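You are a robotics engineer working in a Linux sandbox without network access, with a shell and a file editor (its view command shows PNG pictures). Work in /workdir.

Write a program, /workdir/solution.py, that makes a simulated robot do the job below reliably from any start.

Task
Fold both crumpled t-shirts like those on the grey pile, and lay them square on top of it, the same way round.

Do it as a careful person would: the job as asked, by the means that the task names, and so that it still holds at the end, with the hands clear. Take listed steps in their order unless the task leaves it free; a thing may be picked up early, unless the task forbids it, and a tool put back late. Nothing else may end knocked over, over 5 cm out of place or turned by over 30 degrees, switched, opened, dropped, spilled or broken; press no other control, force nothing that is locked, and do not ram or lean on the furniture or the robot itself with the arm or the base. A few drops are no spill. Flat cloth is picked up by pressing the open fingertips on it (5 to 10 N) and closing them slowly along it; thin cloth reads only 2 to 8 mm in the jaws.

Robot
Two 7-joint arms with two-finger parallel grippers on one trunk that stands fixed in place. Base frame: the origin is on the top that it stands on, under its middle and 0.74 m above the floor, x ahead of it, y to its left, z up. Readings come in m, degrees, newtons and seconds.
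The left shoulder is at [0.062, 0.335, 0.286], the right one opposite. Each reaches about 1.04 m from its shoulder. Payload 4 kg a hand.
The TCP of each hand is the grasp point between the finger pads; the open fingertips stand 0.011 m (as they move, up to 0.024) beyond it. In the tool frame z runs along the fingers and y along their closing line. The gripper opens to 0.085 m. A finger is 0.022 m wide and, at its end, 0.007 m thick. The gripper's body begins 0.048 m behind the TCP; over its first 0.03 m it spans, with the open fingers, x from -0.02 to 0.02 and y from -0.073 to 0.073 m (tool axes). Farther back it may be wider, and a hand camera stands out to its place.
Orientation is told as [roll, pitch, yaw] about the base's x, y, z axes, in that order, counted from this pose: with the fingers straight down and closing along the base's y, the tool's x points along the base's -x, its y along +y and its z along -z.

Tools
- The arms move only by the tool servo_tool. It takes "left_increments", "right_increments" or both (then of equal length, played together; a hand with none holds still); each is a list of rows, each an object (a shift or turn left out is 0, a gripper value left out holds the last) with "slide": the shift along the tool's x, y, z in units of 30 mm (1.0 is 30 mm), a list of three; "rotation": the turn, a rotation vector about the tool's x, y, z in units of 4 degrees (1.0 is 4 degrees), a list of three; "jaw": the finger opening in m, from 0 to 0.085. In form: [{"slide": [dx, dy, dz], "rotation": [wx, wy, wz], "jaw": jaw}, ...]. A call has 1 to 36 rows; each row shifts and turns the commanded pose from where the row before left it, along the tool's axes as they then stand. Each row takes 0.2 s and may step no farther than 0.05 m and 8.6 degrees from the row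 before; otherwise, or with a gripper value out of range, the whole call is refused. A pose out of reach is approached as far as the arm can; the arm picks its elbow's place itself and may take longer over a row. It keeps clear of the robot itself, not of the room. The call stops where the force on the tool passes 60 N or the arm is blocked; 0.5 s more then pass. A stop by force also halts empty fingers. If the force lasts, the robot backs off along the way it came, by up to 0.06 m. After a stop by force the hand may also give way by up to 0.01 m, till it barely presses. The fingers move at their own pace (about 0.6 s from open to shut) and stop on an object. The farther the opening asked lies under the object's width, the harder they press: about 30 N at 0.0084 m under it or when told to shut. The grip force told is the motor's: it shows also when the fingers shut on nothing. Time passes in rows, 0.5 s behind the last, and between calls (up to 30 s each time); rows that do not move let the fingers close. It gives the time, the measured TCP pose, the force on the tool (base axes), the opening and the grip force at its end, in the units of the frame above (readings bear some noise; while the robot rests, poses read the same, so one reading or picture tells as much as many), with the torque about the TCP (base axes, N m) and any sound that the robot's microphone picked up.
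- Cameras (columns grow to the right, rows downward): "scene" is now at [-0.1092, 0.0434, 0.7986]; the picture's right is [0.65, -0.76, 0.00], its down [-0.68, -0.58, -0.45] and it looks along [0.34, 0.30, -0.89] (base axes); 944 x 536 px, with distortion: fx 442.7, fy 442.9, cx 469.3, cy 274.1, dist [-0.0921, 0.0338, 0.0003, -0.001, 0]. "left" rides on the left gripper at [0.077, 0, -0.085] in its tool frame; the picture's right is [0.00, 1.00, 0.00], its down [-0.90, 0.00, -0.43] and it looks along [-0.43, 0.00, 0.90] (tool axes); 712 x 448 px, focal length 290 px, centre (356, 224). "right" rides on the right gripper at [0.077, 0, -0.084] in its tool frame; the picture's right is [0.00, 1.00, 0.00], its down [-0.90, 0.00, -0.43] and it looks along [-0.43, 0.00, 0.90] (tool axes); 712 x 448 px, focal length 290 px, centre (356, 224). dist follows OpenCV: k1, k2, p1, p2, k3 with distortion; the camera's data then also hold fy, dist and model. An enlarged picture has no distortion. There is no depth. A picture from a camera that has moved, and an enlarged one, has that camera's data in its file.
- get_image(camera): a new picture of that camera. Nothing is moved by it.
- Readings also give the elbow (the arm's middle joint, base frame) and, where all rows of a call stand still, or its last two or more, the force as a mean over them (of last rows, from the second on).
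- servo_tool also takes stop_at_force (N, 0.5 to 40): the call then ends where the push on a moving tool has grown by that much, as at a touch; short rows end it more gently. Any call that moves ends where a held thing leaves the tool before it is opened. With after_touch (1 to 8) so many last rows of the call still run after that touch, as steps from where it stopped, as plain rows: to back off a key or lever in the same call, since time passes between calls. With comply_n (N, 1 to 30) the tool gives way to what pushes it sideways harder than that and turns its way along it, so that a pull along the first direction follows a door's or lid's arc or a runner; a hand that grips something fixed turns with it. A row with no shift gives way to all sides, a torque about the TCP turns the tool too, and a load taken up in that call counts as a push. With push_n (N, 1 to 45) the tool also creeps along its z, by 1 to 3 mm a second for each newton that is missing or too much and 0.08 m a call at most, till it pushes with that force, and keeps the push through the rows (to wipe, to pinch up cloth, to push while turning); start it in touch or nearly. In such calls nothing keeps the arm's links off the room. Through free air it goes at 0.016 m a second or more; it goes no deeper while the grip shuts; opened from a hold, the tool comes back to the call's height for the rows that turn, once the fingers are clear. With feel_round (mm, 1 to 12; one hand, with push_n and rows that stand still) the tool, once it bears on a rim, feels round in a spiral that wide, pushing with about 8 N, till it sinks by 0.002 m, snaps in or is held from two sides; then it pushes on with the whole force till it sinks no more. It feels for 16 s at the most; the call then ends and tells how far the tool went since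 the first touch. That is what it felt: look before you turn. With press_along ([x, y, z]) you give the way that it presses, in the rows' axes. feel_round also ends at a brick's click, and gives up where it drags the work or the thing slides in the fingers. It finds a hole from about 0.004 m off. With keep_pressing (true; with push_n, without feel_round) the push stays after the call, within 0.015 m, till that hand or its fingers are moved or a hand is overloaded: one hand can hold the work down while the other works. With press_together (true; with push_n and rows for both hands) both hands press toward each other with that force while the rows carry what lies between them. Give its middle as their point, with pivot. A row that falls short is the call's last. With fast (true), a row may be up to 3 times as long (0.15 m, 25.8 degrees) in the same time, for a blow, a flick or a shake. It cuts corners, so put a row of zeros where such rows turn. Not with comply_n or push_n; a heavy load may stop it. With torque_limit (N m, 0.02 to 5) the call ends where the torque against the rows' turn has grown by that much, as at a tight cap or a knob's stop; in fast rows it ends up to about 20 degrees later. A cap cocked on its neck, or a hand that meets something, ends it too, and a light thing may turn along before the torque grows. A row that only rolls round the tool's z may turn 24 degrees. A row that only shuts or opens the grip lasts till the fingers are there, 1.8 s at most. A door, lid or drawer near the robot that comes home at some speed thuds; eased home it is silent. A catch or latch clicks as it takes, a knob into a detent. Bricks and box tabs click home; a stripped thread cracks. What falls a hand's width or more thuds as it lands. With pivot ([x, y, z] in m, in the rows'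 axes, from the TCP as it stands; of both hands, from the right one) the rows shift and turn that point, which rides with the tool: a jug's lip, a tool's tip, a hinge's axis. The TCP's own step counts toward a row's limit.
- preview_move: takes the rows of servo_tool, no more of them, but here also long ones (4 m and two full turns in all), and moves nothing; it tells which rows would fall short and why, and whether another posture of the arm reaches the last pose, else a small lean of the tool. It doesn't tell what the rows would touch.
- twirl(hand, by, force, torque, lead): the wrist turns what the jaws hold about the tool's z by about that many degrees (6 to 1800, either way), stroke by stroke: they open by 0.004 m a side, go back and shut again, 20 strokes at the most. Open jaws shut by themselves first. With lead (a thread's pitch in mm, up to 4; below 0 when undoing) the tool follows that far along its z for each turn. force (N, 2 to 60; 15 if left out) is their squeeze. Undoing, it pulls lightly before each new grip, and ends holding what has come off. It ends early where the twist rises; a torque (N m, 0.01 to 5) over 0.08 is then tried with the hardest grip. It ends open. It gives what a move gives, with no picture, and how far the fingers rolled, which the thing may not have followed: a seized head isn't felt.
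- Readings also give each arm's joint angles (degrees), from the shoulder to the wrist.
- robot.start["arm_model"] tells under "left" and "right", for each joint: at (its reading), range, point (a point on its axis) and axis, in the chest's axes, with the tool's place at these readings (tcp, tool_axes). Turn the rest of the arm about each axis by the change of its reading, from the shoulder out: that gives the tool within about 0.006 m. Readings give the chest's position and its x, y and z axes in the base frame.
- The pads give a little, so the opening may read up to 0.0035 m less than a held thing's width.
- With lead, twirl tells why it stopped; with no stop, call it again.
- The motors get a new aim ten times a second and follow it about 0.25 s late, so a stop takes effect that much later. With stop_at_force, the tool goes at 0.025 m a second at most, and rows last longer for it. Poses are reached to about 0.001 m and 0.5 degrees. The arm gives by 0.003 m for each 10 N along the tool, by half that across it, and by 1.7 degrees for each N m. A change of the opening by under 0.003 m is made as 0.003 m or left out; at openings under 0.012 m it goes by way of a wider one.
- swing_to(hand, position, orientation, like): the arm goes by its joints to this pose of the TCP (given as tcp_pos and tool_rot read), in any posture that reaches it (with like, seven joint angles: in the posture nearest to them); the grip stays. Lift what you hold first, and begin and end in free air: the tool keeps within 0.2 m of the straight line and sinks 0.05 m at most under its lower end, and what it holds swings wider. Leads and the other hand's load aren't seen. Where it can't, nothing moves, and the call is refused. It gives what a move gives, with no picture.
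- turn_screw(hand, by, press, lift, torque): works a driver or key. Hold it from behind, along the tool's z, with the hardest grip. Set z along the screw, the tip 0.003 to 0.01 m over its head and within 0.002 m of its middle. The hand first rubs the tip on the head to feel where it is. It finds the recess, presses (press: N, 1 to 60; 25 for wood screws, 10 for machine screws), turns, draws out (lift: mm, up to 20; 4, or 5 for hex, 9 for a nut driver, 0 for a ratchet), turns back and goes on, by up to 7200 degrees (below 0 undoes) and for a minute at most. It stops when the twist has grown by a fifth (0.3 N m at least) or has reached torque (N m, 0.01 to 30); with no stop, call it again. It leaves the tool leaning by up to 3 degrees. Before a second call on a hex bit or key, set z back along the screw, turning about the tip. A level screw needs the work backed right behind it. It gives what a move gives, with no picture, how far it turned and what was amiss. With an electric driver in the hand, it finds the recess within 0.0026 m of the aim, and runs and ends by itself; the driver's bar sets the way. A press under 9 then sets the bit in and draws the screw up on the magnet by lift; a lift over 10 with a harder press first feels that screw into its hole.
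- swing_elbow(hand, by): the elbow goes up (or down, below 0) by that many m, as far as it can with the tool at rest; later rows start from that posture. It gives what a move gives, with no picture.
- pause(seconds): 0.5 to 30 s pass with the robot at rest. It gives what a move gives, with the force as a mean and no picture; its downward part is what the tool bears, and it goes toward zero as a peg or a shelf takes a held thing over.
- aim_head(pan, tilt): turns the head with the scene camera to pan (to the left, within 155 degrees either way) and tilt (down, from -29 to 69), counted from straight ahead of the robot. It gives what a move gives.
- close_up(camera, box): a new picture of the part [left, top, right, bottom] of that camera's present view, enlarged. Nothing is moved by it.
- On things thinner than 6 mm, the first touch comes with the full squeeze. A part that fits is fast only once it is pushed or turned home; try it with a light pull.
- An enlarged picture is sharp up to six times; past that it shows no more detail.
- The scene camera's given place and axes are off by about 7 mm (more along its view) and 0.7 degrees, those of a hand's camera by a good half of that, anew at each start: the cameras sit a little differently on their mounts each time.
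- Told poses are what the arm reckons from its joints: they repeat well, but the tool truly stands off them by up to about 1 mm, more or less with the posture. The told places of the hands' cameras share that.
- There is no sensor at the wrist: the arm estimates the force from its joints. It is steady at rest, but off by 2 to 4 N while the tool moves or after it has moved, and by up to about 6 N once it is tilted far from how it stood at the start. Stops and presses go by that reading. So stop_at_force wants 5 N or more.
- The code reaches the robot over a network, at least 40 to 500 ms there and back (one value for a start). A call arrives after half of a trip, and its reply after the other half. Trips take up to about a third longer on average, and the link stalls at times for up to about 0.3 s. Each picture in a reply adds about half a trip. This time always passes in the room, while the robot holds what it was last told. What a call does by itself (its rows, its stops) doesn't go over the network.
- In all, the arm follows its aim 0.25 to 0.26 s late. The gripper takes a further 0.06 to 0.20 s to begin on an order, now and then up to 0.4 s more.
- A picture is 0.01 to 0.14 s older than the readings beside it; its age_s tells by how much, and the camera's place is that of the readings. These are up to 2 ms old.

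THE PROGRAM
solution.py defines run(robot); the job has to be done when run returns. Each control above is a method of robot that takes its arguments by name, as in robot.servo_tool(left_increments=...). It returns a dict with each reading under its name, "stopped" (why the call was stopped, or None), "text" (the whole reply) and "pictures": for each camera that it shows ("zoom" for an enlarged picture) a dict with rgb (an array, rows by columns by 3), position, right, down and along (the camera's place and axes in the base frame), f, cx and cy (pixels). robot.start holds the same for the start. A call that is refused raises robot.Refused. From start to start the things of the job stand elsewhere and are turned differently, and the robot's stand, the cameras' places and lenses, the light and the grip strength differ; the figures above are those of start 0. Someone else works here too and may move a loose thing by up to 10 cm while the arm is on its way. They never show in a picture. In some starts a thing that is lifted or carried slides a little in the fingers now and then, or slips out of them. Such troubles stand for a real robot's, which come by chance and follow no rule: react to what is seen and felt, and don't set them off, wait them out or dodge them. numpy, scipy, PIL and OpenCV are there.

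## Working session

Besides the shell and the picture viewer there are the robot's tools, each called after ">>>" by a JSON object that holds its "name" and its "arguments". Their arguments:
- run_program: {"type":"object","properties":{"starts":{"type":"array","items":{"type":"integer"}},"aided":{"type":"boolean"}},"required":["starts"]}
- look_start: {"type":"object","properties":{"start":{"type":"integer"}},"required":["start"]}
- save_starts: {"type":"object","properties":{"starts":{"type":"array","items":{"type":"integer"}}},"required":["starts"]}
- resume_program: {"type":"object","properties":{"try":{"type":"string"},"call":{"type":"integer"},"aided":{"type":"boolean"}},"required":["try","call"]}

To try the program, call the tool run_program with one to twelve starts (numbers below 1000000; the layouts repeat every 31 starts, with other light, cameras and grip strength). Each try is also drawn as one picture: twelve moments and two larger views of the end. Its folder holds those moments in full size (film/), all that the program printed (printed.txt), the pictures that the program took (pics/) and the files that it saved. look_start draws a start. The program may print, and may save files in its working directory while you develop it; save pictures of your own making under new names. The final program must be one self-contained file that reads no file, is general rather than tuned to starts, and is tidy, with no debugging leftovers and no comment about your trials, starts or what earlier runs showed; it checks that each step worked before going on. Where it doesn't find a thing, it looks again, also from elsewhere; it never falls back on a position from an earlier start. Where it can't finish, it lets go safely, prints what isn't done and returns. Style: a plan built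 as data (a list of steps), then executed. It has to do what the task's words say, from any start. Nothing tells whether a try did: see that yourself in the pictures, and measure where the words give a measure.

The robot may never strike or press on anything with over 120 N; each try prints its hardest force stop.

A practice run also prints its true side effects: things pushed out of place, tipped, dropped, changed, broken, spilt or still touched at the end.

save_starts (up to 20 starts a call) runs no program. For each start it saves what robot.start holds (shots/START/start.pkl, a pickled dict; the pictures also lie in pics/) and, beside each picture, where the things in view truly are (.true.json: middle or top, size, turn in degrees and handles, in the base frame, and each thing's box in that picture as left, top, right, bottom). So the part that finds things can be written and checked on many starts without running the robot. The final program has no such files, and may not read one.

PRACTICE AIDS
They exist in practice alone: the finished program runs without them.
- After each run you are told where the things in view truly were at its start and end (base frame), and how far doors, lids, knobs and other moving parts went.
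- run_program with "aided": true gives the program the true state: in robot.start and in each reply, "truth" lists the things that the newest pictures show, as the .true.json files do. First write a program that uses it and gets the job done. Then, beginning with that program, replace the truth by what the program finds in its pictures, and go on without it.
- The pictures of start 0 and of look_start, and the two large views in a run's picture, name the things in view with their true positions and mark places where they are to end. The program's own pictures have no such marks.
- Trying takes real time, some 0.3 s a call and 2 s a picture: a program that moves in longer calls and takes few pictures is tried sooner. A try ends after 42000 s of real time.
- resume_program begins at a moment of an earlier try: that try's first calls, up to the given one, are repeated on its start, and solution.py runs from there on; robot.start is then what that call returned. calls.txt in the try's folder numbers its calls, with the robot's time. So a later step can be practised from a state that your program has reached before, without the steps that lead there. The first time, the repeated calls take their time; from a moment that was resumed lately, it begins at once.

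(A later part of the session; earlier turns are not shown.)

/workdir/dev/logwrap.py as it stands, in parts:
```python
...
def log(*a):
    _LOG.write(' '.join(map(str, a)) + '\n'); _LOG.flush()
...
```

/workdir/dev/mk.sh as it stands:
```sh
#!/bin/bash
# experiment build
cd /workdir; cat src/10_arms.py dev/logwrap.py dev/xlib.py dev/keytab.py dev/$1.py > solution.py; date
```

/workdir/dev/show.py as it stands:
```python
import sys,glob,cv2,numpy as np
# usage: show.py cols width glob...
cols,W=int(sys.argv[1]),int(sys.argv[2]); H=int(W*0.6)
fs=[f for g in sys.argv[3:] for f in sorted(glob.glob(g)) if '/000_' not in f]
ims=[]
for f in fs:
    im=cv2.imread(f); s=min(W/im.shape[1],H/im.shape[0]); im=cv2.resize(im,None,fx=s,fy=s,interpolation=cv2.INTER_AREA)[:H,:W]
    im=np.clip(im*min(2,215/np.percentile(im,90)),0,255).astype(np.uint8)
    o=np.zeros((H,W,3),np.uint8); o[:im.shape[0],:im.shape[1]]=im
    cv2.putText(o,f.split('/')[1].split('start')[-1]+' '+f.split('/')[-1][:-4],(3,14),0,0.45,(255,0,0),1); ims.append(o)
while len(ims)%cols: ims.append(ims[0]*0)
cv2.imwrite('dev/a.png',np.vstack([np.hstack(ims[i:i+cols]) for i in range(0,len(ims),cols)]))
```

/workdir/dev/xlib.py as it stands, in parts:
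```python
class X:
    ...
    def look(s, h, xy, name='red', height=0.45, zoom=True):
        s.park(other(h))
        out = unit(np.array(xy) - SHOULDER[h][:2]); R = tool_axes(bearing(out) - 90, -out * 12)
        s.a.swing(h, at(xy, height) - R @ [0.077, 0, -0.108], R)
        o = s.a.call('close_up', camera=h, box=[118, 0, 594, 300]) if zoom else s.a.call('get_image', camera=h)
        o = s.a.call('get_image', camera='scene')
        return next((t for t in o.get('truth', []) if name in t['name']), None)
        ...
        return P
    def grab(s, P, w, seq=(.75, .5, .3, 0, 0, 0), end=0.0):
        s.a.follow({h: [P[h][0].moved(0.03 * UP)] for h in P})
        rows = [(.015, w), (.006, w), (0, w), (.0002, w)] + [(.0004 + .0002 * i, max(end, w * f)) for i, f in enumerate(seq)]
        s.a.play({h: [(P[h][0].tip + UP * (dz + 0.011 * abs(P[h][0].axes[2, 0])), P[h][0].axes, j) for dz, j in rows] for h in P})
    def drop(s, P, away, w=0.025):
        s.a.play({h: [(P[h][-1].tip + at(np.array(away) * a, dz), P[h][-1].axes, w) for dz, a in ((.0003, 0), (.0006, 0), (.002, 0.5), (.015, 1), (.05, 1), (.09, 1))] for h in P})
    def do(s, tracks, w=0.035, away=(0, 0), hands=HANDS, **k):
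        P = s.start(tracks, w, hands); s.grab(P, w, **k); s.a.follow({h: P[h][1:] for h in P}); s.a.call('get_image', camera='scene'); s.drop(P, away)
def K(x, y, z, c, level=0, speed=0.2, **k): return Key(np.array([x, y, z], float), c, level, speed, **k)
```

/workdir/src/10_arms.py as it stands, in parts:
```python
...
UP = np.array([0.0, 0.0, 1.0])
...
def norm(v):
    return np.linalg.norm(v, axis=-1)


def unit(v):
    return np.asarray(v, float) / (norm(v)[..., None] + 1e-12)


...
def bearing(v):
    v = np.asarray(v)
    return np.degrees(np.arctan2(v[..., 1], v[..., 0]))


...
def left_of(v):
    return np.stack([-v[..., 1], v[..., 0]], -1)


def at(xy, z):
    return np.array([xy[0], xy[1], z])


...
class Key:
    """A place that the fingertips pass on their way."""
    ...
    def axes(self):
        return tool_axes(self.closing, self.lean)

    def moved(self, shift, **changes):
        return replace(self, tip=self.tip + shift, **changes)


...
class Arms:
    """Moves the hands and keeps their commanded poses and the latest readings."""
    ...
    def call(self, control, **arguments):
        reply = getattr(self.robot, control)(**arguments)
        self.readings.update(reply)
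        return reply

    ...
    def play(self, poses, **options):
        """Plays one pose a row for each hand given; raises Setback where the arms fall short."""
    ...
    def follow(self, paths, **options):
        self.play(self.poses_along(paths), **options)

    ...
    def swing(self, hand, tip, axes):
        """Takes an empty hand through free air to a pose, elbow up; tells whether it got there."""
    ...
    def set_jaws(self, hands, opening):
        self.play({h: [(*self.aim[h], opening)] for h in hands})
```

View /workdir/dev/a.png

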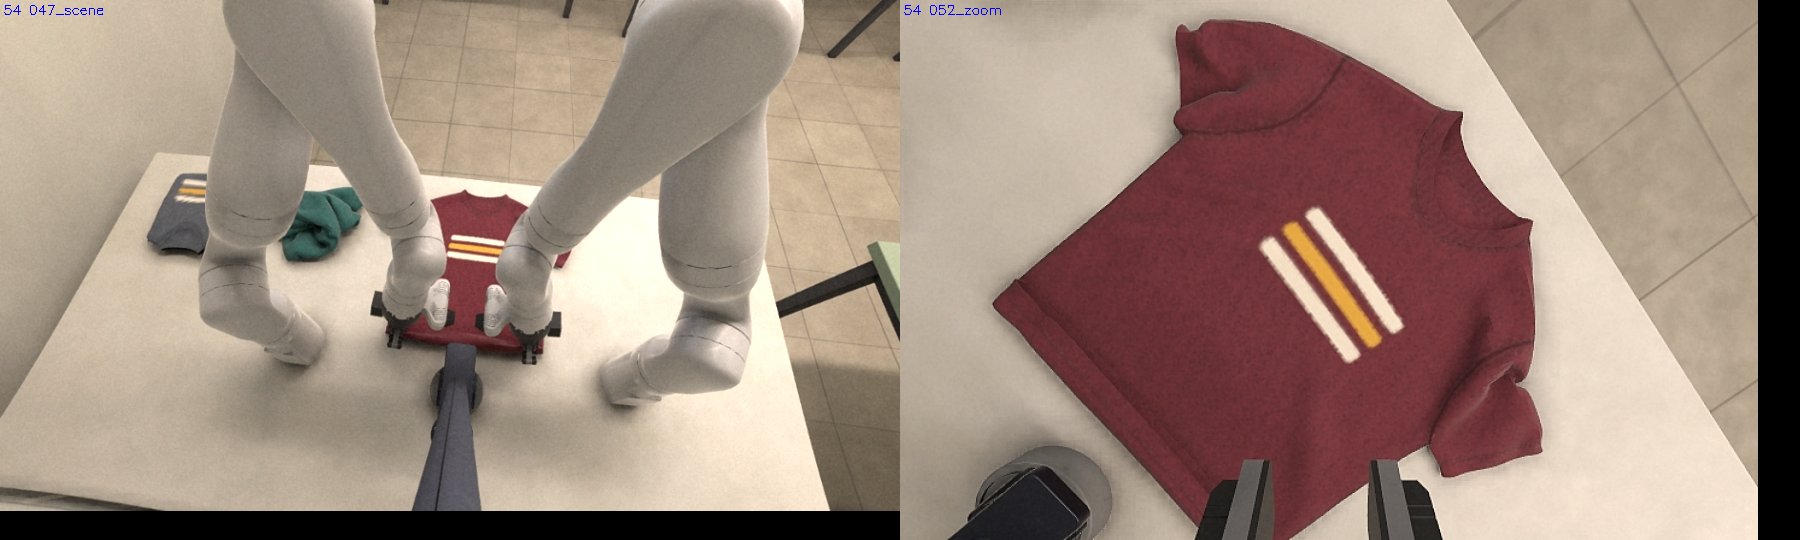

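```bash
cd /workdir; tail -3 runs/010_start54/calls.txt; python3 - <<'E'
s=open('dev/xlib.py').read()
a=s.index("    def grab"); b=s.index("    def drop")
s=s[:a]+'''    def grab(s, P, w, seq=(.75, .5, .3, 0, 0, 0), end=0.001, inward=(0, 0)):
        inward = at(inward, 0)
        s.a.follow({h: [P[h][0].moved(0.03 * UP - inward * w / 2)] for h in P})
        rows = [(.015, w), (.006, w), (0, w), (.0002, w)] + [(.0004 + .0002 * i, max(end, w * f)) for i, f in enumerate(seq)]
        s.a.play({h: [(P[h][0].tip - inward * j / 2 + UP * (dz + 0.011 * abs(P[h][0].axes[2, 0])), P[h][0].axes, j) for dz, j in rows] for h in P})
    def arc(s, p, q, c, h=None, z1=0.012):
        p, q = np.array(p), np.array(q); L = norm(q - p); h = 0.33 * L if h is None else h
        return [Key(at(p + (q - p) * t, z), c, lv, 0.12) for t, z, lv in ((0, 0.001, 1), (0.15, 0.65 * h, 0), (0.5, h, 0), (0.85, 0.65 * h + z1 / 2, 0), (1, z1, 0.3))]
'''+s[b:]
s=s.replace("box=[118, 0, 594, 300]","box=[100, 0, 612, 322]").replace("s.a.swing(h, at(xy, height) - R","s.a.set_jaws([h], 0.085); s.a.swing(h, at(xy - 0.03 * out, height) - R")
open('dev/xlib.py','w').write(s)
E
cat > dev/e7.py <<'E'
def run(robot):
    x=X(robot)
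    o=np.array([0.095,0.002]); u=unit(np.array([0.467,-0.017])-o); v=left_of(u)
    for sg,sl in((-1,(0.275,0.19)),(1,(0.255,0.19))):
        tr=[x.arc(o+u*a+sg*v*b,o+u*a+sg*v*(0.192-b),bearing(v)) for a,b in((0.025,0.138),sl)]
        x.do(tr,w=0.03,away=-sg*v*0.01,inward=-sg*v)
        x.look('right',(0.3,0))
E
dev/mk.sh e7
cat > dev/last.sh <<'E'
#!/bin/bash
# last.sh cols width pattern n
cd /workdir; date; d=$(ls -d runs/* | tail -1); echo $d; tail -1 $d/calls.txt; grep -vE 'T teal|swing_t r[0-9]/|close_u|get_ima|preview|servo_t r[0-3]/' $d/log.txt | uniq | sed -E 's/ q\[[^]]*\]//g' | cut -c1-200; cat $d/printed.txt | tail -8
python3 dev/show.py $1 $2 $(ls $d/pics/*png | grep -E "$3" | tail -$4)
E
chmod +x dev/last.sh
```

```text
35 112.7 s swing_to
36 112.9 s close_up
37 113.1 s get_image
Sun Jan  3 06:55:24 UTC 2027
```

>>> {"name": "resume_program", "arguments": {"try": "runs/010_start54", "call": 35, "aided": true}}

```text
start 54: the program ran to its end; ended at 183 s after 32 calls; force stops 0; side effects: none; picture: runs/011_start54/film.png
truly, at the start (base frame, m): red t-shirt middle [0.291, -0.217, 0.026], its own corners (two of the hem, then the upper outer ends) [[0.273, -0.212, 0.001], [0.313, -0.265, 0.001], [0.34, -0.299, 0.005], [0.216, -0.152, 0.001]], the middle of its top edge [0.305, -0.331, 0.001], 24% lying open; teal t-shirt middle [0.348, 0.378, 0.026], its own corners (two of the hem, then the upper outer ends) [[0.366, 0.37, 0.001], [0.335, 0.429, 0.001], [0.315, 0.467, 0.005], [0.411, 0.301, 0.001]], the middle of its top edge [0.354, 0.493, 0.001], 24% lying open
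truly, at the end (base frame, m): red t-shirt middle [0.272, -0.01, 0.009], its own corners (two of the hem, then the upper outer ends) [[0.109, 0.046, 0.036], [0.114, -0.052, 0.03], [0.371, -0.035, 0.019], [0.34, -0.011, 0.014]], the middle of its top edge [0.466, -0.016, 0.002], 52% lying open; teal t-shirt middle [0.348, 0.378, 0.026], its own corners (two of the hem, then the upper outer ends) [[0.366, 0.37, 0.001], [0.335, 0.429, 0.001], [0.315, 0.467, 0.005], [0.411, 0.301, 0.001]], the middle of its top edge [0.354, 0.493, 0.001], 24% lying open; folded grey t-shirt middle [0.329, 0.675, 0.031], turned 91.0 degrees; folded grey t-shirt middle [0.329, 0.684, 0.01], turned 89.0 degrees
```

```bash
cd /workdir; dev/last.sh 2 800 zoom 2
```

```text
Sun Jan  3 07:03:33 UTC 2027
runs/011_start54
67 182.7 s get_image
plan 0.8 0.3 {'left': [(267, 14, -1), (267, 14, -1), (267, 15, -2), (267, 16, -2), (267, 17, -3)], 'right': [(267, 0, 0), (267, 0, 0), (267, 0, 0), (267, 0, 0), (267, 0, 0)]}
[8] servo_t r27/294 t130.2  l10: [ 0.113 -0.138  0.006] F[ 1 -3  2] w0.0025 r10: [ 0.36  -0.203  0.003] F[-1  0  4] w0.0027
[9] servo_t r41/335 t133.6  l10: [ 0.118 -0.053  0.013] F[ 0 -2  2] w0.0025 r10: [ 0.37  -0.014  0.013] F[0 2 0] w0.0025
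      T red  [[0.119, 0.162, 0.013], [0.126, -0.053, 0.029], [0.373, -0.031, 0.018], [0.356, 0.2, 0.001]] [0.467, -0.017, 0.002] 0.67 0.042
[11] servo_t r24/363 t136.9  l6: [ 0.118 -0.043  0.103] F[ 0 -1  0] w0.0255 r6: [ 0.37  -0.005  0.102] F[1 2 0] w0.0245
      T red  [[0.12, 0.164, 0.013], [0.113, -0.041, 0.031], [0.372, -0.033, 0.019], [0.356, 0.2, 0.001]] [0.467, -0.017, 0.002] 0.69 0.042
plan 0.6 0.31 {'right': [(267, 11, 0), (267, 11, 0), (267, 12, 1), (267, 13, 1), (267, 13, 1)], 'left': [(267, 1, 0), (267, 1, 0), (267, 1, 0), (267, 2, 0), (267, 2, 0)]}
[24] servo_t r30/416 t167.5  l10: [0.36  0.179 0.003] F[ 1 -1  1] w0.0032 r10: [0.127 0.139 0.005] F[0 3 2] w0.0025
[25] servo_t r24/439 t170.2  l10: [ 0.35  -0.009  0.013] F[0 0 0] w0.0032 r10: [0.123 0.054 0.012] F[1 1 2] w0.0025
      T red  [[0.111, 0.056, 0.03], [0.114, -0.051, 0.03], [0.372, -0.033, 0.019], [0.342, -0.008, 0.011]] [0.466, -0.016, 0.002] 0.51 0.042
[27] servo_t r15/457 t173.4  l6: [ 0.35  -0.019  0.102] F[ 1 -1 -1] w0.0253 r6: [0.122 0.045 0.102] F[0 0 0] w0.0253
      T red  [[0.109, 0.046, 0.036], [0.114, -0.052, 0.03], [0.371, -0.035, 0.019], [0.34, -0.011, 0.014]] [0.466, -0.016, 0.002] 0.52 0.042
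```

View /workdir/dev/a.png

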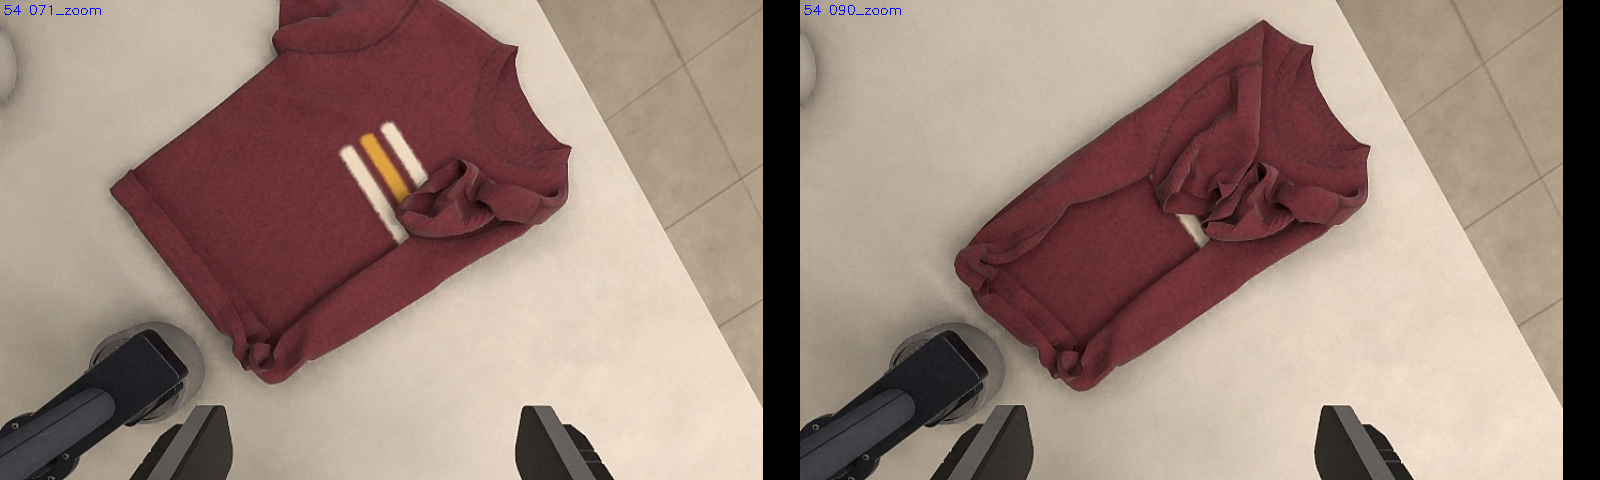

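```bash
cd /workdir; cat > dev/e8.py <<'E'
def run(robot):
    A='truth' in robot.start
    x=X(robot); log(_time.ctime())
    o=np.array([0.095,0.002]); u=unit(np.array([0.467,-0.017])-o); v=left_of(u); c=bearing(u)
    if A:
        tr=[x.arc(o+u*0.022+v*b,o+u*0.335+v*b,c,z1=0.03) for b in(-0.065,0.065)]
        x.do(tr,w=0.04,away=u*0.01,inward=u)
        x.look('right',(0.35,0))
        p=o+u*0.335
        tr=[[K(*p,0.003,c,1),K(p[0]-.04,p[1],0.12,c,speed=.12),K(p[0]-.14,p[1],0.24,c,speed=.12),K(0.36,0.1,0.36,c),K(0.45,0.33,0.36,c),K(0.43,0.675,0.36,c),K(0.44,0.675,0.24,c,speed=.1),K(0.33,0.675,0.16,c,speed=.1),K(0.26,0.675,0.055,c,1,speed=.1)]]
        x.do(tr,w=0.07,hands=['left'])
    else:
        tr=[]
        for b in(-0.07,0.07):
            p=o+u*0.355+v*b; y=p[1]
            tr.append([K(*p,0.001,c,1),K(0.42,y,0.15,c),K(0.3,y,0.33,c),K(0.26,y,0.4,c),K(0.26,y,0.35,c,speed=.05),K(0.45,y,0.19,c,speed=.12),K(0.33,y,0.15,c,speed=.12),K(0.25,y,0.025,c,1,speed=.12)])
        x.do(tr,w=0.04,away=-u*0.01,inward=-u)
        x.look('right',(0.35,0))
        p=np.array([0.27,-0.015])
        tr=[[K(*p,0.003,c,1),K(p[0]+.04,p[1],0.12,c,speed=.12),K(p[0]+.14,p[1],0.24,c,speed=.12),K(0.42,0.1,0.36,c),K(0.45,0.33,0.36,c),K(0.43,0.675,0.36,c),K(0.44,0.675,0.24,c,speed=.1),K(0.33,0.675,0.16,c,speed=.1),K(0.26,0.675,0.055,c,1,speed=.1)]]
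        x.do(tr,w=0.07,hands=['left'])
    x.look('left',(0.33,0.675),height=0.35); log(_time.ctime())
E
python3 - <<'E'
s=open('/workdir/dev/xlib.py').read()
s=s.replace("s.a.follow({h: P[h][1:] for h in P}); s.a.call('get_image', camera='scene'); s.drop","s.a.follow({h: P[h][1:4] for h in P}); s.a.call('get_image', camera='scene'); s.a.follow({h: P[h][4:] for h in P}); s.drop")
open('/workdir/dev/xlib.py','w').write(s)
E
dev/mk.sh e8
```

```text
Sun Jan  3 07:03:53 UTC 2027
```

>>> {"name": "resume_program", "arguments": {"try": "runs/011_start54", "call": 65, "aided": true}}

```text
start 54: the program ran to its end; ended at 276 s after 34 calls; force stops 0; side effects: none; picture: runs/012_start54/film.png
truly, at the start (base frame, m): red t-shirt middle [0.291, -0.217, 0.026], its own corners (two of the hem, then the upper outer ends) [[0.273, -0.212, 0.001], [0.313, -0.265, 0.001], [0.34, -0.299, 0.005], [0.216, -0.152, 0.001]], the middle of its top edge [0.305, -0.331, 0.001], 24% lying open; teal t-shirt middle [0.348, 0.378, 0.026], its own corners (two of the hem, then the upper outer ends) [[0.366, 0.37, 0.001], [0.335, 0.429, 0.001], [0.315, 0.467, 0.005], [0.411, 0.301, 0.001]], the middle of its top edge [0.354, 0.493, 0.001], 24% lying open
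truly, at the end (base frame, m): red t-shirt middle [0.377, 0.668, 0.057], its own corners (two of the hem, then the upper outer ends) [[0.366, 0.753, 0.072], [0.347, 0.64, 0.095], [0.37, 0.573, 0.034], [0.387, 0.711, 0.049]], the middle of its top edge [0.473, 0.652, 0.003], 26% lying open; teal t-shirt middle [0.349, 0.378, 0.025], its own corners (two of the hem, then the upper outer ends) [[0.366, 0.37, 0.001], [0.335, 0.429, 0.001], [0.315, 0.467, 0.005], [0.411, 0.301, 0.001]], the middle of its top edge [0.354, 0.493, 0.001], 24% lying open; folded grey t-shirt middle [0.329, 0.675, 0.031], turned 91.0 degrees; folded grey t-shirt middle [0.329, 0.684, 0.01], turned 89.0 degrees
```

>>> {"name": "resume_program", "arguments": {"try": "runs/011_start54", "call": 65, "aided": false}}

```text
start 54: the program ran to its end; ended at 286 s after 33 calls; force stops 0; side effects: none; picture: runs/013_start54/film.png
truly, at the start (base frame, m): red t-shirt middle [0.291, -0.217, 0.026], its own corners (two of the hem, then the upper outer ends) [[0.273, -0.212, 0.001], [0.313, -0.265, 0.001], [0.34, -0.299, 0.005], [0.216, -0.152, 0.001]], the middle of its top edge [0.305, -0.331, 0.001], 24% lying open; teal t-shirt middle [0.348, 0.378, 0.026], its own corners (two of the hem, then the upper outer ends) [[0.366, 0.37, 0.001], [0.335, 0.429, 0.001], [0.315, 0.467, 0.005], [0.411, 0.301, 0.001]], the middle of its top edge [0.354, 0.493, 0.001], 24% lying open
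truly, at the end (base frame, m): red t-shirt middle [0.355, 0.672, 0.069], its own corners (two of the hem, then the upper outer ends) [[0.379, 0.693, 0.043], [0.388, 0.631, 0.043], [0.362, 0.643, 0.109], [0.309, 0.673, 0.079]], the middle of its top edge [0.463, 0.673, 0.035], 21% lying open; teal t-shirt middle [0.348, 0.378, 0.026], its own corners (two of the hem, then the upper outer ends) [[0.366, 0.37, 0.001], [0.335, 0.429, 0.001], [0.315, 0.467, 0.005], [0.411, 0.301, 0.001]], the middle of its top edge [0.354, 0.493, 0.001], 24% lying open; folded grey t-shirt middle [0.329, 0.675, 0.031], turned 91.0 degrees; folded grey t-shirt middle [0.329, 0.684, 0.01], turned 89.0 degrees
```

```bash
cd /workdir; for d in runs/012_start54 runs/013_start54; do grep -vE 'T teal|swing_t r[0-9]/|close_u|get_ima|preview|servo_t r[0-3]/' $d/log.txt | uniq | sed -E 's/ q\[[^]]*\]//g' | cut -c1-160; cat $d/printed.txt | tail -3; done; python3 dev/show.py 4 500 $(for d in runs/012_start54 runs/013_start54; do ls $d/pics/*png | tail -6 | sed -n '1p;2p;4p;5p'; done)
```

```text
Sun Jan  3 07:07:41 2027
plan 6.6 0.95 {'right': [(177, 2, -3), (177, 4, -6), (177, 2, -9), (177, 0, -9), (177, 0, -9)], 'left': [(-3, 3, 4), (-3, 10, 9), (-3, 6, 10), (-3, 3, 10), (-3,
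[7] servo_t r4/246 t206.1  l4: [0.1   0.067 0.031] F[ 2 -2 -2] w0.0405 r4: [ 0.094 -0.063  0.03 ] F[0 1 0] w0.04
[8] servo_t r48/294 t209.2  l10: [0.119 0.066 0.006] F[0 0 7] w0.0085 r10: [ 0.112 -0.063  0.008] F[-4  0 19] w0.0053
[9] servo_t r62/356 t212.9  l14: [0.387 0.053 0.082] F[ 1 -1 -1] w0.0085 r14: [ 0.379 -0.078  0.082] F[0 2 0] w0.004
      T red  [[0.391, 0.029, 0.117], [0.383, -0.062, 0.095], [0.362, -0.037, 0.018], [0.334, -0.013, 0.008]] [0.46, -0.019, 0.002] 0.27 0.117
[11] servo_t r23/382 t214.4  l3: [0.433 0.05  0.03 ] F[ 0 -1  0] w0.0085 r3: [ 0.427 -0.08   0.03 ] F[0 2 0] w0.004
[12] servo_t r26/409 t216.7  l6: [0.443 0.049 0.121] F[ 1  0 -1] w0.0253 r6: [ 0.436 -0.081  0.121] F[1 2 0] w0.0253
      T red  [[0.493, 0.021, 0.01], [0.458, -0.066, 0.009], [0.374, -0.035, 0.017], [0.344, -0.014, 0.008]] [0.467, -0.023, 0.002] 0.27 0.049
plan 0.7 0.48 {'left': [(-3, 0, 0), (-3, 1, -1), (-3, 3, -1), (-3, 6, -2), (-3, 7, -2), (-3, 1, 0), (-3, 1, 0), (-3, 0, 0), (-3, 0, 0)]}
[24] servo_t r112/550 t254.8  l10: [ 0.43  -0.015  0.006] F[ 2 -1  1] w0.0053
[25] servo_t r59/608 t259.2  l18: [0.36  0.101 0.361] F[ 0  0 -1] w0.0053
      T red  [[0.401, 0.111, 0.281], [0.398, 0.089, 0.267], [0.363, -0.008, 0.049], [0.294, 0.216, 0.08]] [0.42, 0.082, 0.039] 0.13 0.389
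[27] servo_t r118/730 t267.3  l36: [0.269 0.676 0.071] F[ 0 -2 -1] w0.0053
[28] servo_t r15/744 t268.1  l1: [0.26  0.676 0.056] F[ 1  0 -1] w0.0053
[29] servo_t r27/772 t270.9  l6: [0.26  0.676 0.146] F[ 1 -1  0] w0.0253
      T red  [[0.366, 0.753, 0.072], [0.347, 0.64, 0.095], [0.37, 0.573, 0.034], [0.387, 0.711, 0.049]] [0.473, 0.652, 0.003] 0.26 0.096
Sun Jan  3 07:16:57 2027
Sun Jan  3 07:17:32 2027
plan 3.1 0.4 {'right': [(177, 0, -8), (177, 6, -9), (177, 22, -11), (177, 25, -12), (177, 26, -12), (177, 7, -9), (177, 3, -8), (177, 0, -7)], 'left': [(-3, 0, 
[8] servo_t r25/48 t203.9  l10: [0.453 0.054 0.004] F[ 1 -1  0] w0.0013 r10: [ 0.447 -0.087  0.004] F[0 2 3] w0.002
[9] servo_t r14/62 t207.1  l13: [0.26  0.055 0.4  ] F[ 0  0 -1] w0.0 r13: [ 0.259 -0.086  0.4  ] F[2 1 1] w0.0
[11] servo_t r12/75 t214.1  l30: [0.25  0.055 0.026] F[ 0 -1  1] w0.0 r30: [ 0.25  -0.087  0.025] F[1 1 0] w0.0
[12] servo_t r9/84 t216.5  l6: [0.24  0.055 0.116] F[-1 -2 -2] w0.0248 r6: [ 0.24  -0.086  0.116] F[1 2 0] w0.0248
plan 0.9 0.6 {'left': [(-3, 0, 0), (-3, 0, 0), (-3, 1, 0), (-3, 3, -1), (-3, 4, -1), (-3, 1, 0), (-3, 0, 0), (-3, 0, 0), (-3, 0, 0)]}
[24] servo_t r166/281 t265.9  l10: [ 0.27  -0.014  0.005] F[ 1 -2  0] w0.0027
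[25] servo_t r53/334 t270.9  l18: [0.42  0.099 0.36 ] F[ 0 -2 -2] w0.0027
[27] servo_t r107/443 t279.8  l36: [0.26  0.676 0.056] F[ 0 -2  1] w0.0027
[28] servo_t r21/464 t281.9  l6: [0.26  0.676 0.148] F[ 0 -2  1] w0.0248
Sun Jan  3 07:25:19 2027
```

View /workdir/dev/a.png

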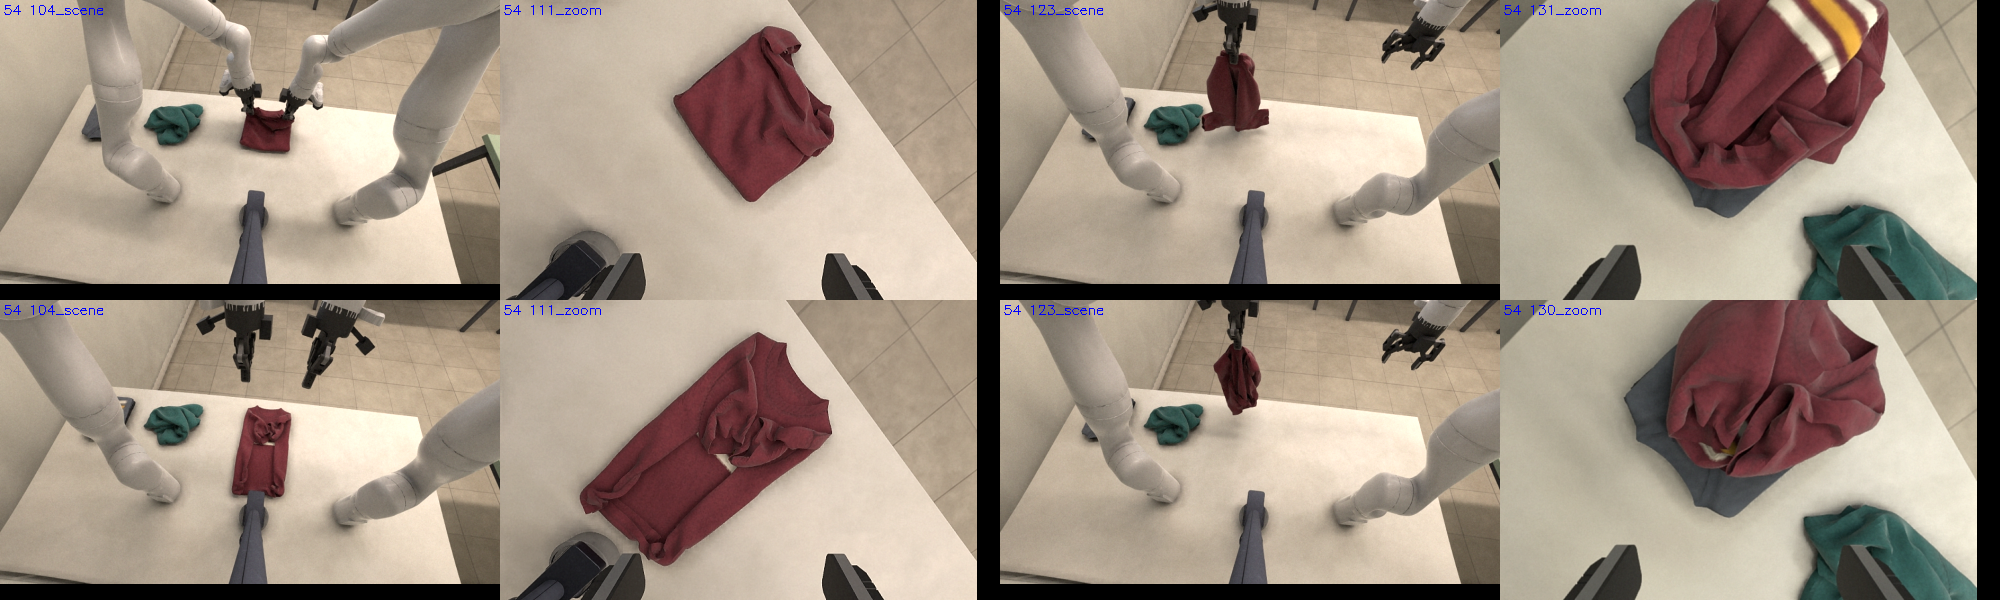

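```bash
cd /workdir
cat > dev/e9.py <<'E'
def run(robot):
    x=X(robot)
    o=np.array([0.095,0.002]); u=unit(np.array([0.467,-0.017])-o); v=left_of(u); c=bearing(u)
    tr=[]
    for b in(-0.072,0.072):
        p=o+u*0.345+v*b; y=p[1]
        tr.append([K(*p,-0.002,c,1),K(0.42,y,0.15,c),K(0.3,y,0.33,c),K(0.27,y,0.39,c),K(0.27,y,0.345,c,speed=.05),K(0.45,y,0.18,c,speed=.12),K(0.33,y,0.14,c,speed=.12),K(0.25,y,0.025,c,1,speed=.12)])
    x.do(tr,w=0.04,away=-u*0.01,inward=-u,end=0)
    x.look('right',(0.35,0))
E
dev/mk.sh e9
```

```text
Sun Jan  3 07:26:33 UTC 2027
```

>>> {"name": "resume_program", "arguments": {"try": "runs/011_start54", "call": 65, "aided": true}}

```text
start 54: the program ran to its end; ended at 233 s after 17 calls; force stops 0; side effects: none; picture: runs/014_start54/film.png
truly, at the start (base frame, m): red t-shirt middle [0.291, -0.217, 0.026], its own corners (two of the hem, then the upper outer ends) [[0.273, -0.212, 0.001], [0.313, -0.265, 0.001], [0.34, -0.299, 0.005], [0.216, -0.152, 0.001]], the middle of its top edge [0.305, -0.331, 0.001], 24% lying open; teal t-shirt middle [0.348, 0.378, 0.026], its own corners (two of the hem, then the upper outer ends) [[0.366, 0.37, 0.001], [0.335, 0.429, 0.001], [0.315, 0.467, 0.005], [0.411, 0.301, 0.001]], the middle of its top edge [0.354, 0.493, 0.001], 24% lying open
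truly, at the end (base frame, m): red t-shirt middle [0.321, -0.029, 0.019], its own corners (two of the hem, then the upper outer ends) [[0.213, 0.023, 0.009], [0.29, -0.138, 0.012], [0.371, -0.093, 0.015], [0.376, 0.066, 0.01]], the middle of its top edge [0.251, -0.026, 0.037], 27% lying open; teal t-shirt middle [0.348, 0.378, 0.026], its own corners (two of the hem, then the upper outer ends) [[0.366, 0.37, 0.001], [0.335, 0.429, 0.001], [0.315, 0.467, 0.005], [0.411, 0.301, 0.001]], the middle of its top edge [0.354, 0.493, 0.001], 24% lying open; folded grey t-shirt middle [0.329, 0.675, 0.031], turned 91.0 degrees; folded grey t-shirt middle [0.329, 0.684, 0.01], turned 89.0 degrees
```

```bash
cd /workdir; dev/last.sh 3 660 png 3
```

```text
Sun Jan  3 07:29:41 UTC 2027
runs/014_start54
82 233.3 s get_image
plan 2.6 0.3 {'right': [(177, 0, -8), (177, 6, -8), (177, 22, -10), (177, 24, -10), (177, 24, -10), (177, 6, -8), (177, 3, -7), (177, 0, -7)], 'left': [(-3, 0, 6), (-3, 4, 5), (-3, 14, 3), (-3, 15, 2)
[7] servo_t r5/24 t201.7  l2: [0.464 0.056 0.028] F[ 0  0 -2] w0.0405 r2: [ 0.456 -0.089  0.027] F[0 2 0] w0.0395
[8] servo_t r32/57 t204.3  l10: [0.446 0.056 0.005] F[ 2 -2  7] w0.002 r10: [ 0.439 -0.087  0.005] F[ 2  2 10] w0.0047
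[9] servo_t r34/91 t207.5  l12: [0.269 0.057 0.391] F[ 0 -1 -1] w0.0015 r12: [ 0.269 -0.088  0.39 ] F[1 1 0] w0.0025
      T red  [[0.217, 0.036, 0.006], [0.256, -0.122, 0.005], [0.219, -0.089, 0.227], [0.243, 0.072, 0.2]] [0.276, -0.023, 0.379] 0.13 0.403
[11] servo_t r40/133 t214.1  l28: [0.25  0.057 0.025] F[ 0 -2  0] w0.0015 r28: [ 0.25  -0.088  0.025] F[0 1 0] w0.0025
[12] servo_t r18/150 t216.4  l6: [0.24  0.057 0.115] F[ 1 -2  0] w0.0248 r6: [ 0.239 -0.087  0.114] F[1 1 0] w0.0253
      T red  [[0.213, 0.023, 0.009], [0.29, -0.138, 0.012], [0.371, -0.093, 0.015], [0.376, 0.066, 0.01]] [0.251, -0.026, 0.037] 0.27 0.06
```

View /workdir/dev/a.png

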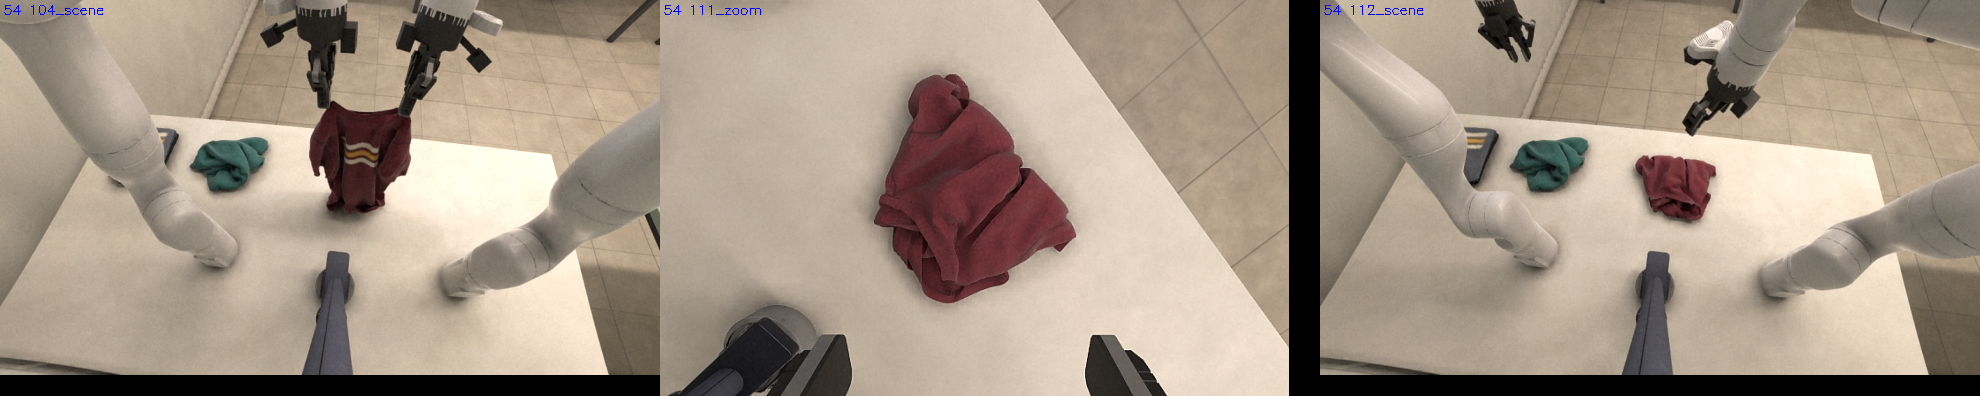

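```bash
cd /workdir; ls -la . src dev runs
```

```text
.:
total 56
drwxr-xr-x  8 agent agent  4096 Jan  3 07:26 .
drwxr-xr-x 22 root  root   4096 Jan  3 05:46 ..
drwxr-xr-x  2 agent agent  4096 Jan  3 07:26 dev
drwxr-xr-x  2 agent agent  4096 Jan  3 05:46 pics
drwxr-xr-x 23 agent agent  4096 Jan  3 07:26 runs
drwxr-xr-x 44 agent agent  4096 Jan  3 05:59 shots
-rw-r--r--  1 agent agent 19562 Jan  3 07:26 solution.py
drwxr-xr-x  2 agent agent  4096 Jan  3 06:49 src
drwxr-xr-x  3 agent agent  4096 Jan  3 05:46 start0

dev:
total 3948
drwxr-xr-x 2 agent agent    4096 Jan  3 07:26 .
drwxr-xr-x 8 agent agent    4096 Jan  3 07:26 ..
-rw-r--r-- 1 agent agent 1060940 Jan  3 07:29 a.png
-rw-r--r-- 1 agent agent    8239 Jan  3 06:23 base.py
-rw-r--r-- 1 agent agent     871 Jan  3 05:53 e1.py
-rw-r--r-- 1 agent agent    1227 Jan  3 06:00 e2.py
-rw-r--r-- 1 agent agent    1323 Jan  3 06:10 e3.py
-rw-r--r-- 1 agent agent    1255 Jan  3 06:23 e4.py
-rw-r--r-- 1 agent agent    2281 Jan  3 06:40 e5.py
-rw-r--r-- 1 agent agent     277 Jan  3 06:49 e6.py
-rw-r--r-- 1 agent agent     344 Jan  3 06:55 e7.py
-rw-r--r-- 1 agent agent    1414 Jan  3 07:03 e8.py
-rw-r--r-- 1 agent agent     473 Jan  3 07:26 e9.py
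-rw-r--r-- 1 agent agent     899 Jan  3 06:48 k1.py
-rw-r--r-- 1 agent agent    1548 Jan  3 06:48 k2.py
-rw-r--r-- 1 agent agent     306 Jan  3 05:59 keys.py
-rw-r--r-- 1 agent agent    1243 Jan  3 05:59 keytab.py
-rwxr-xr-x 1 agent agent     357 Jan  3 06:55 last.sh
-rw-r--r-- 1 agent agent    1370 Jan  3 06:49 logwrap.py
-rwxr-xr-x 1 agent agent     134 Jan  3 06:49 mk.sh
-rw-r--r-- 1 agent agent     710 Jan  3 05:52 sheet.py
-rw-r--r-- 1 agent agent 1686307 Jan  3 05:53 sheet0.png
-rw-r--r-- 1 agent agent 1182059 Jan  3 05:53 sheet1.png
-rw-r--r-- 1 agent agent     866 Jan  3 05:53 sheet2.py
-rw-r--r-- 1 agent agent     747 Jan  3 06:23 show.py
-rw-r--r-- 1 agent agent    1027 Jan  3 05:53 vis.py
-rw-r--r-- 1 agent agent    2624 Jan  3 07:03 xlib.py

runs:
total 92
drwxr-xr-x 23 agent agent 4096 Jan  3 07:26 .
drwxr-xr-x  8 agent agent 4096 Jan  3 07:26 ..
drwxr-xr-x  3 agent agent 4096 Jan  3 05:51 002_start1
drwxr-xr-x  4 agent agent 4096 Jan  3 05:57 004_start23
drwxr-xr-x  4 agent agent 4096 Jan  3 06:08 006_start116
drwxr-xr-x  4 agent agent 4096 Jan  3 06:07 006_start147
drwxr-xr-x  4 agent agent 4096 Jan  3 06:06 006_start178
drwxr-xr-x  4 agent agent 4096 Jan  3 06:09 006_start23
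drwxr-xr-x  4 agent agent 4096 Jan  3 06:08 006_start54
drwxr-xr-x  4 agent agent 4096 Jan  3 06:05 006_start85
drwxr-xr-x  4 agent agent 4096 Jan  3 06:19 007_start116
drwxr-xr-x  4 agent agent 4096 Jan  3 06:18 007_start23
drwxr-xr-x  4 agent agent 4096 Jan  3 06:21 007_start54
drwxr-xr-x  4 agent agent 4096 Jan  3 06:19 007_start85
drwxr-xr-x  4 agent agent 4096 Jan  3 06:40 008_start54
drwxr-xr-x  4 agent agent 4096 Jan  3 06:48 009_start23
drwxr-xr-x  4 agent agent 4096 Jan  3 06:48 009_start54
drwxr-xr-x  4 agent agent 4096 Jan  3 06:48 009_start85
drwxr-xr-x  4 agent agent 4096 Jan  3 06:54 010_start54
drwxr-xr-x  4 agent agent 4096 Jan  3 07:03 011_start54
drwxr-xr-x  4 agent agent 4096 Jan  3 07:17 012_start54
drwxr-xr-x  4 agent agent 4096 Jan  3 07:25 013_start54
drwxr-xr-x  4 agent agent 4096 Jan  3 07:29 014_start54

src:
total 24
drwxr-xr-x 2 agent agent  4096 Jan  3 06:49 .
drwxr-xr-x 8 agent agent  4096 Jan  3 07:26 ..
-rw-r--r-- 1 agent agent 13852 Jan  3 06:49 10_arms.py
```

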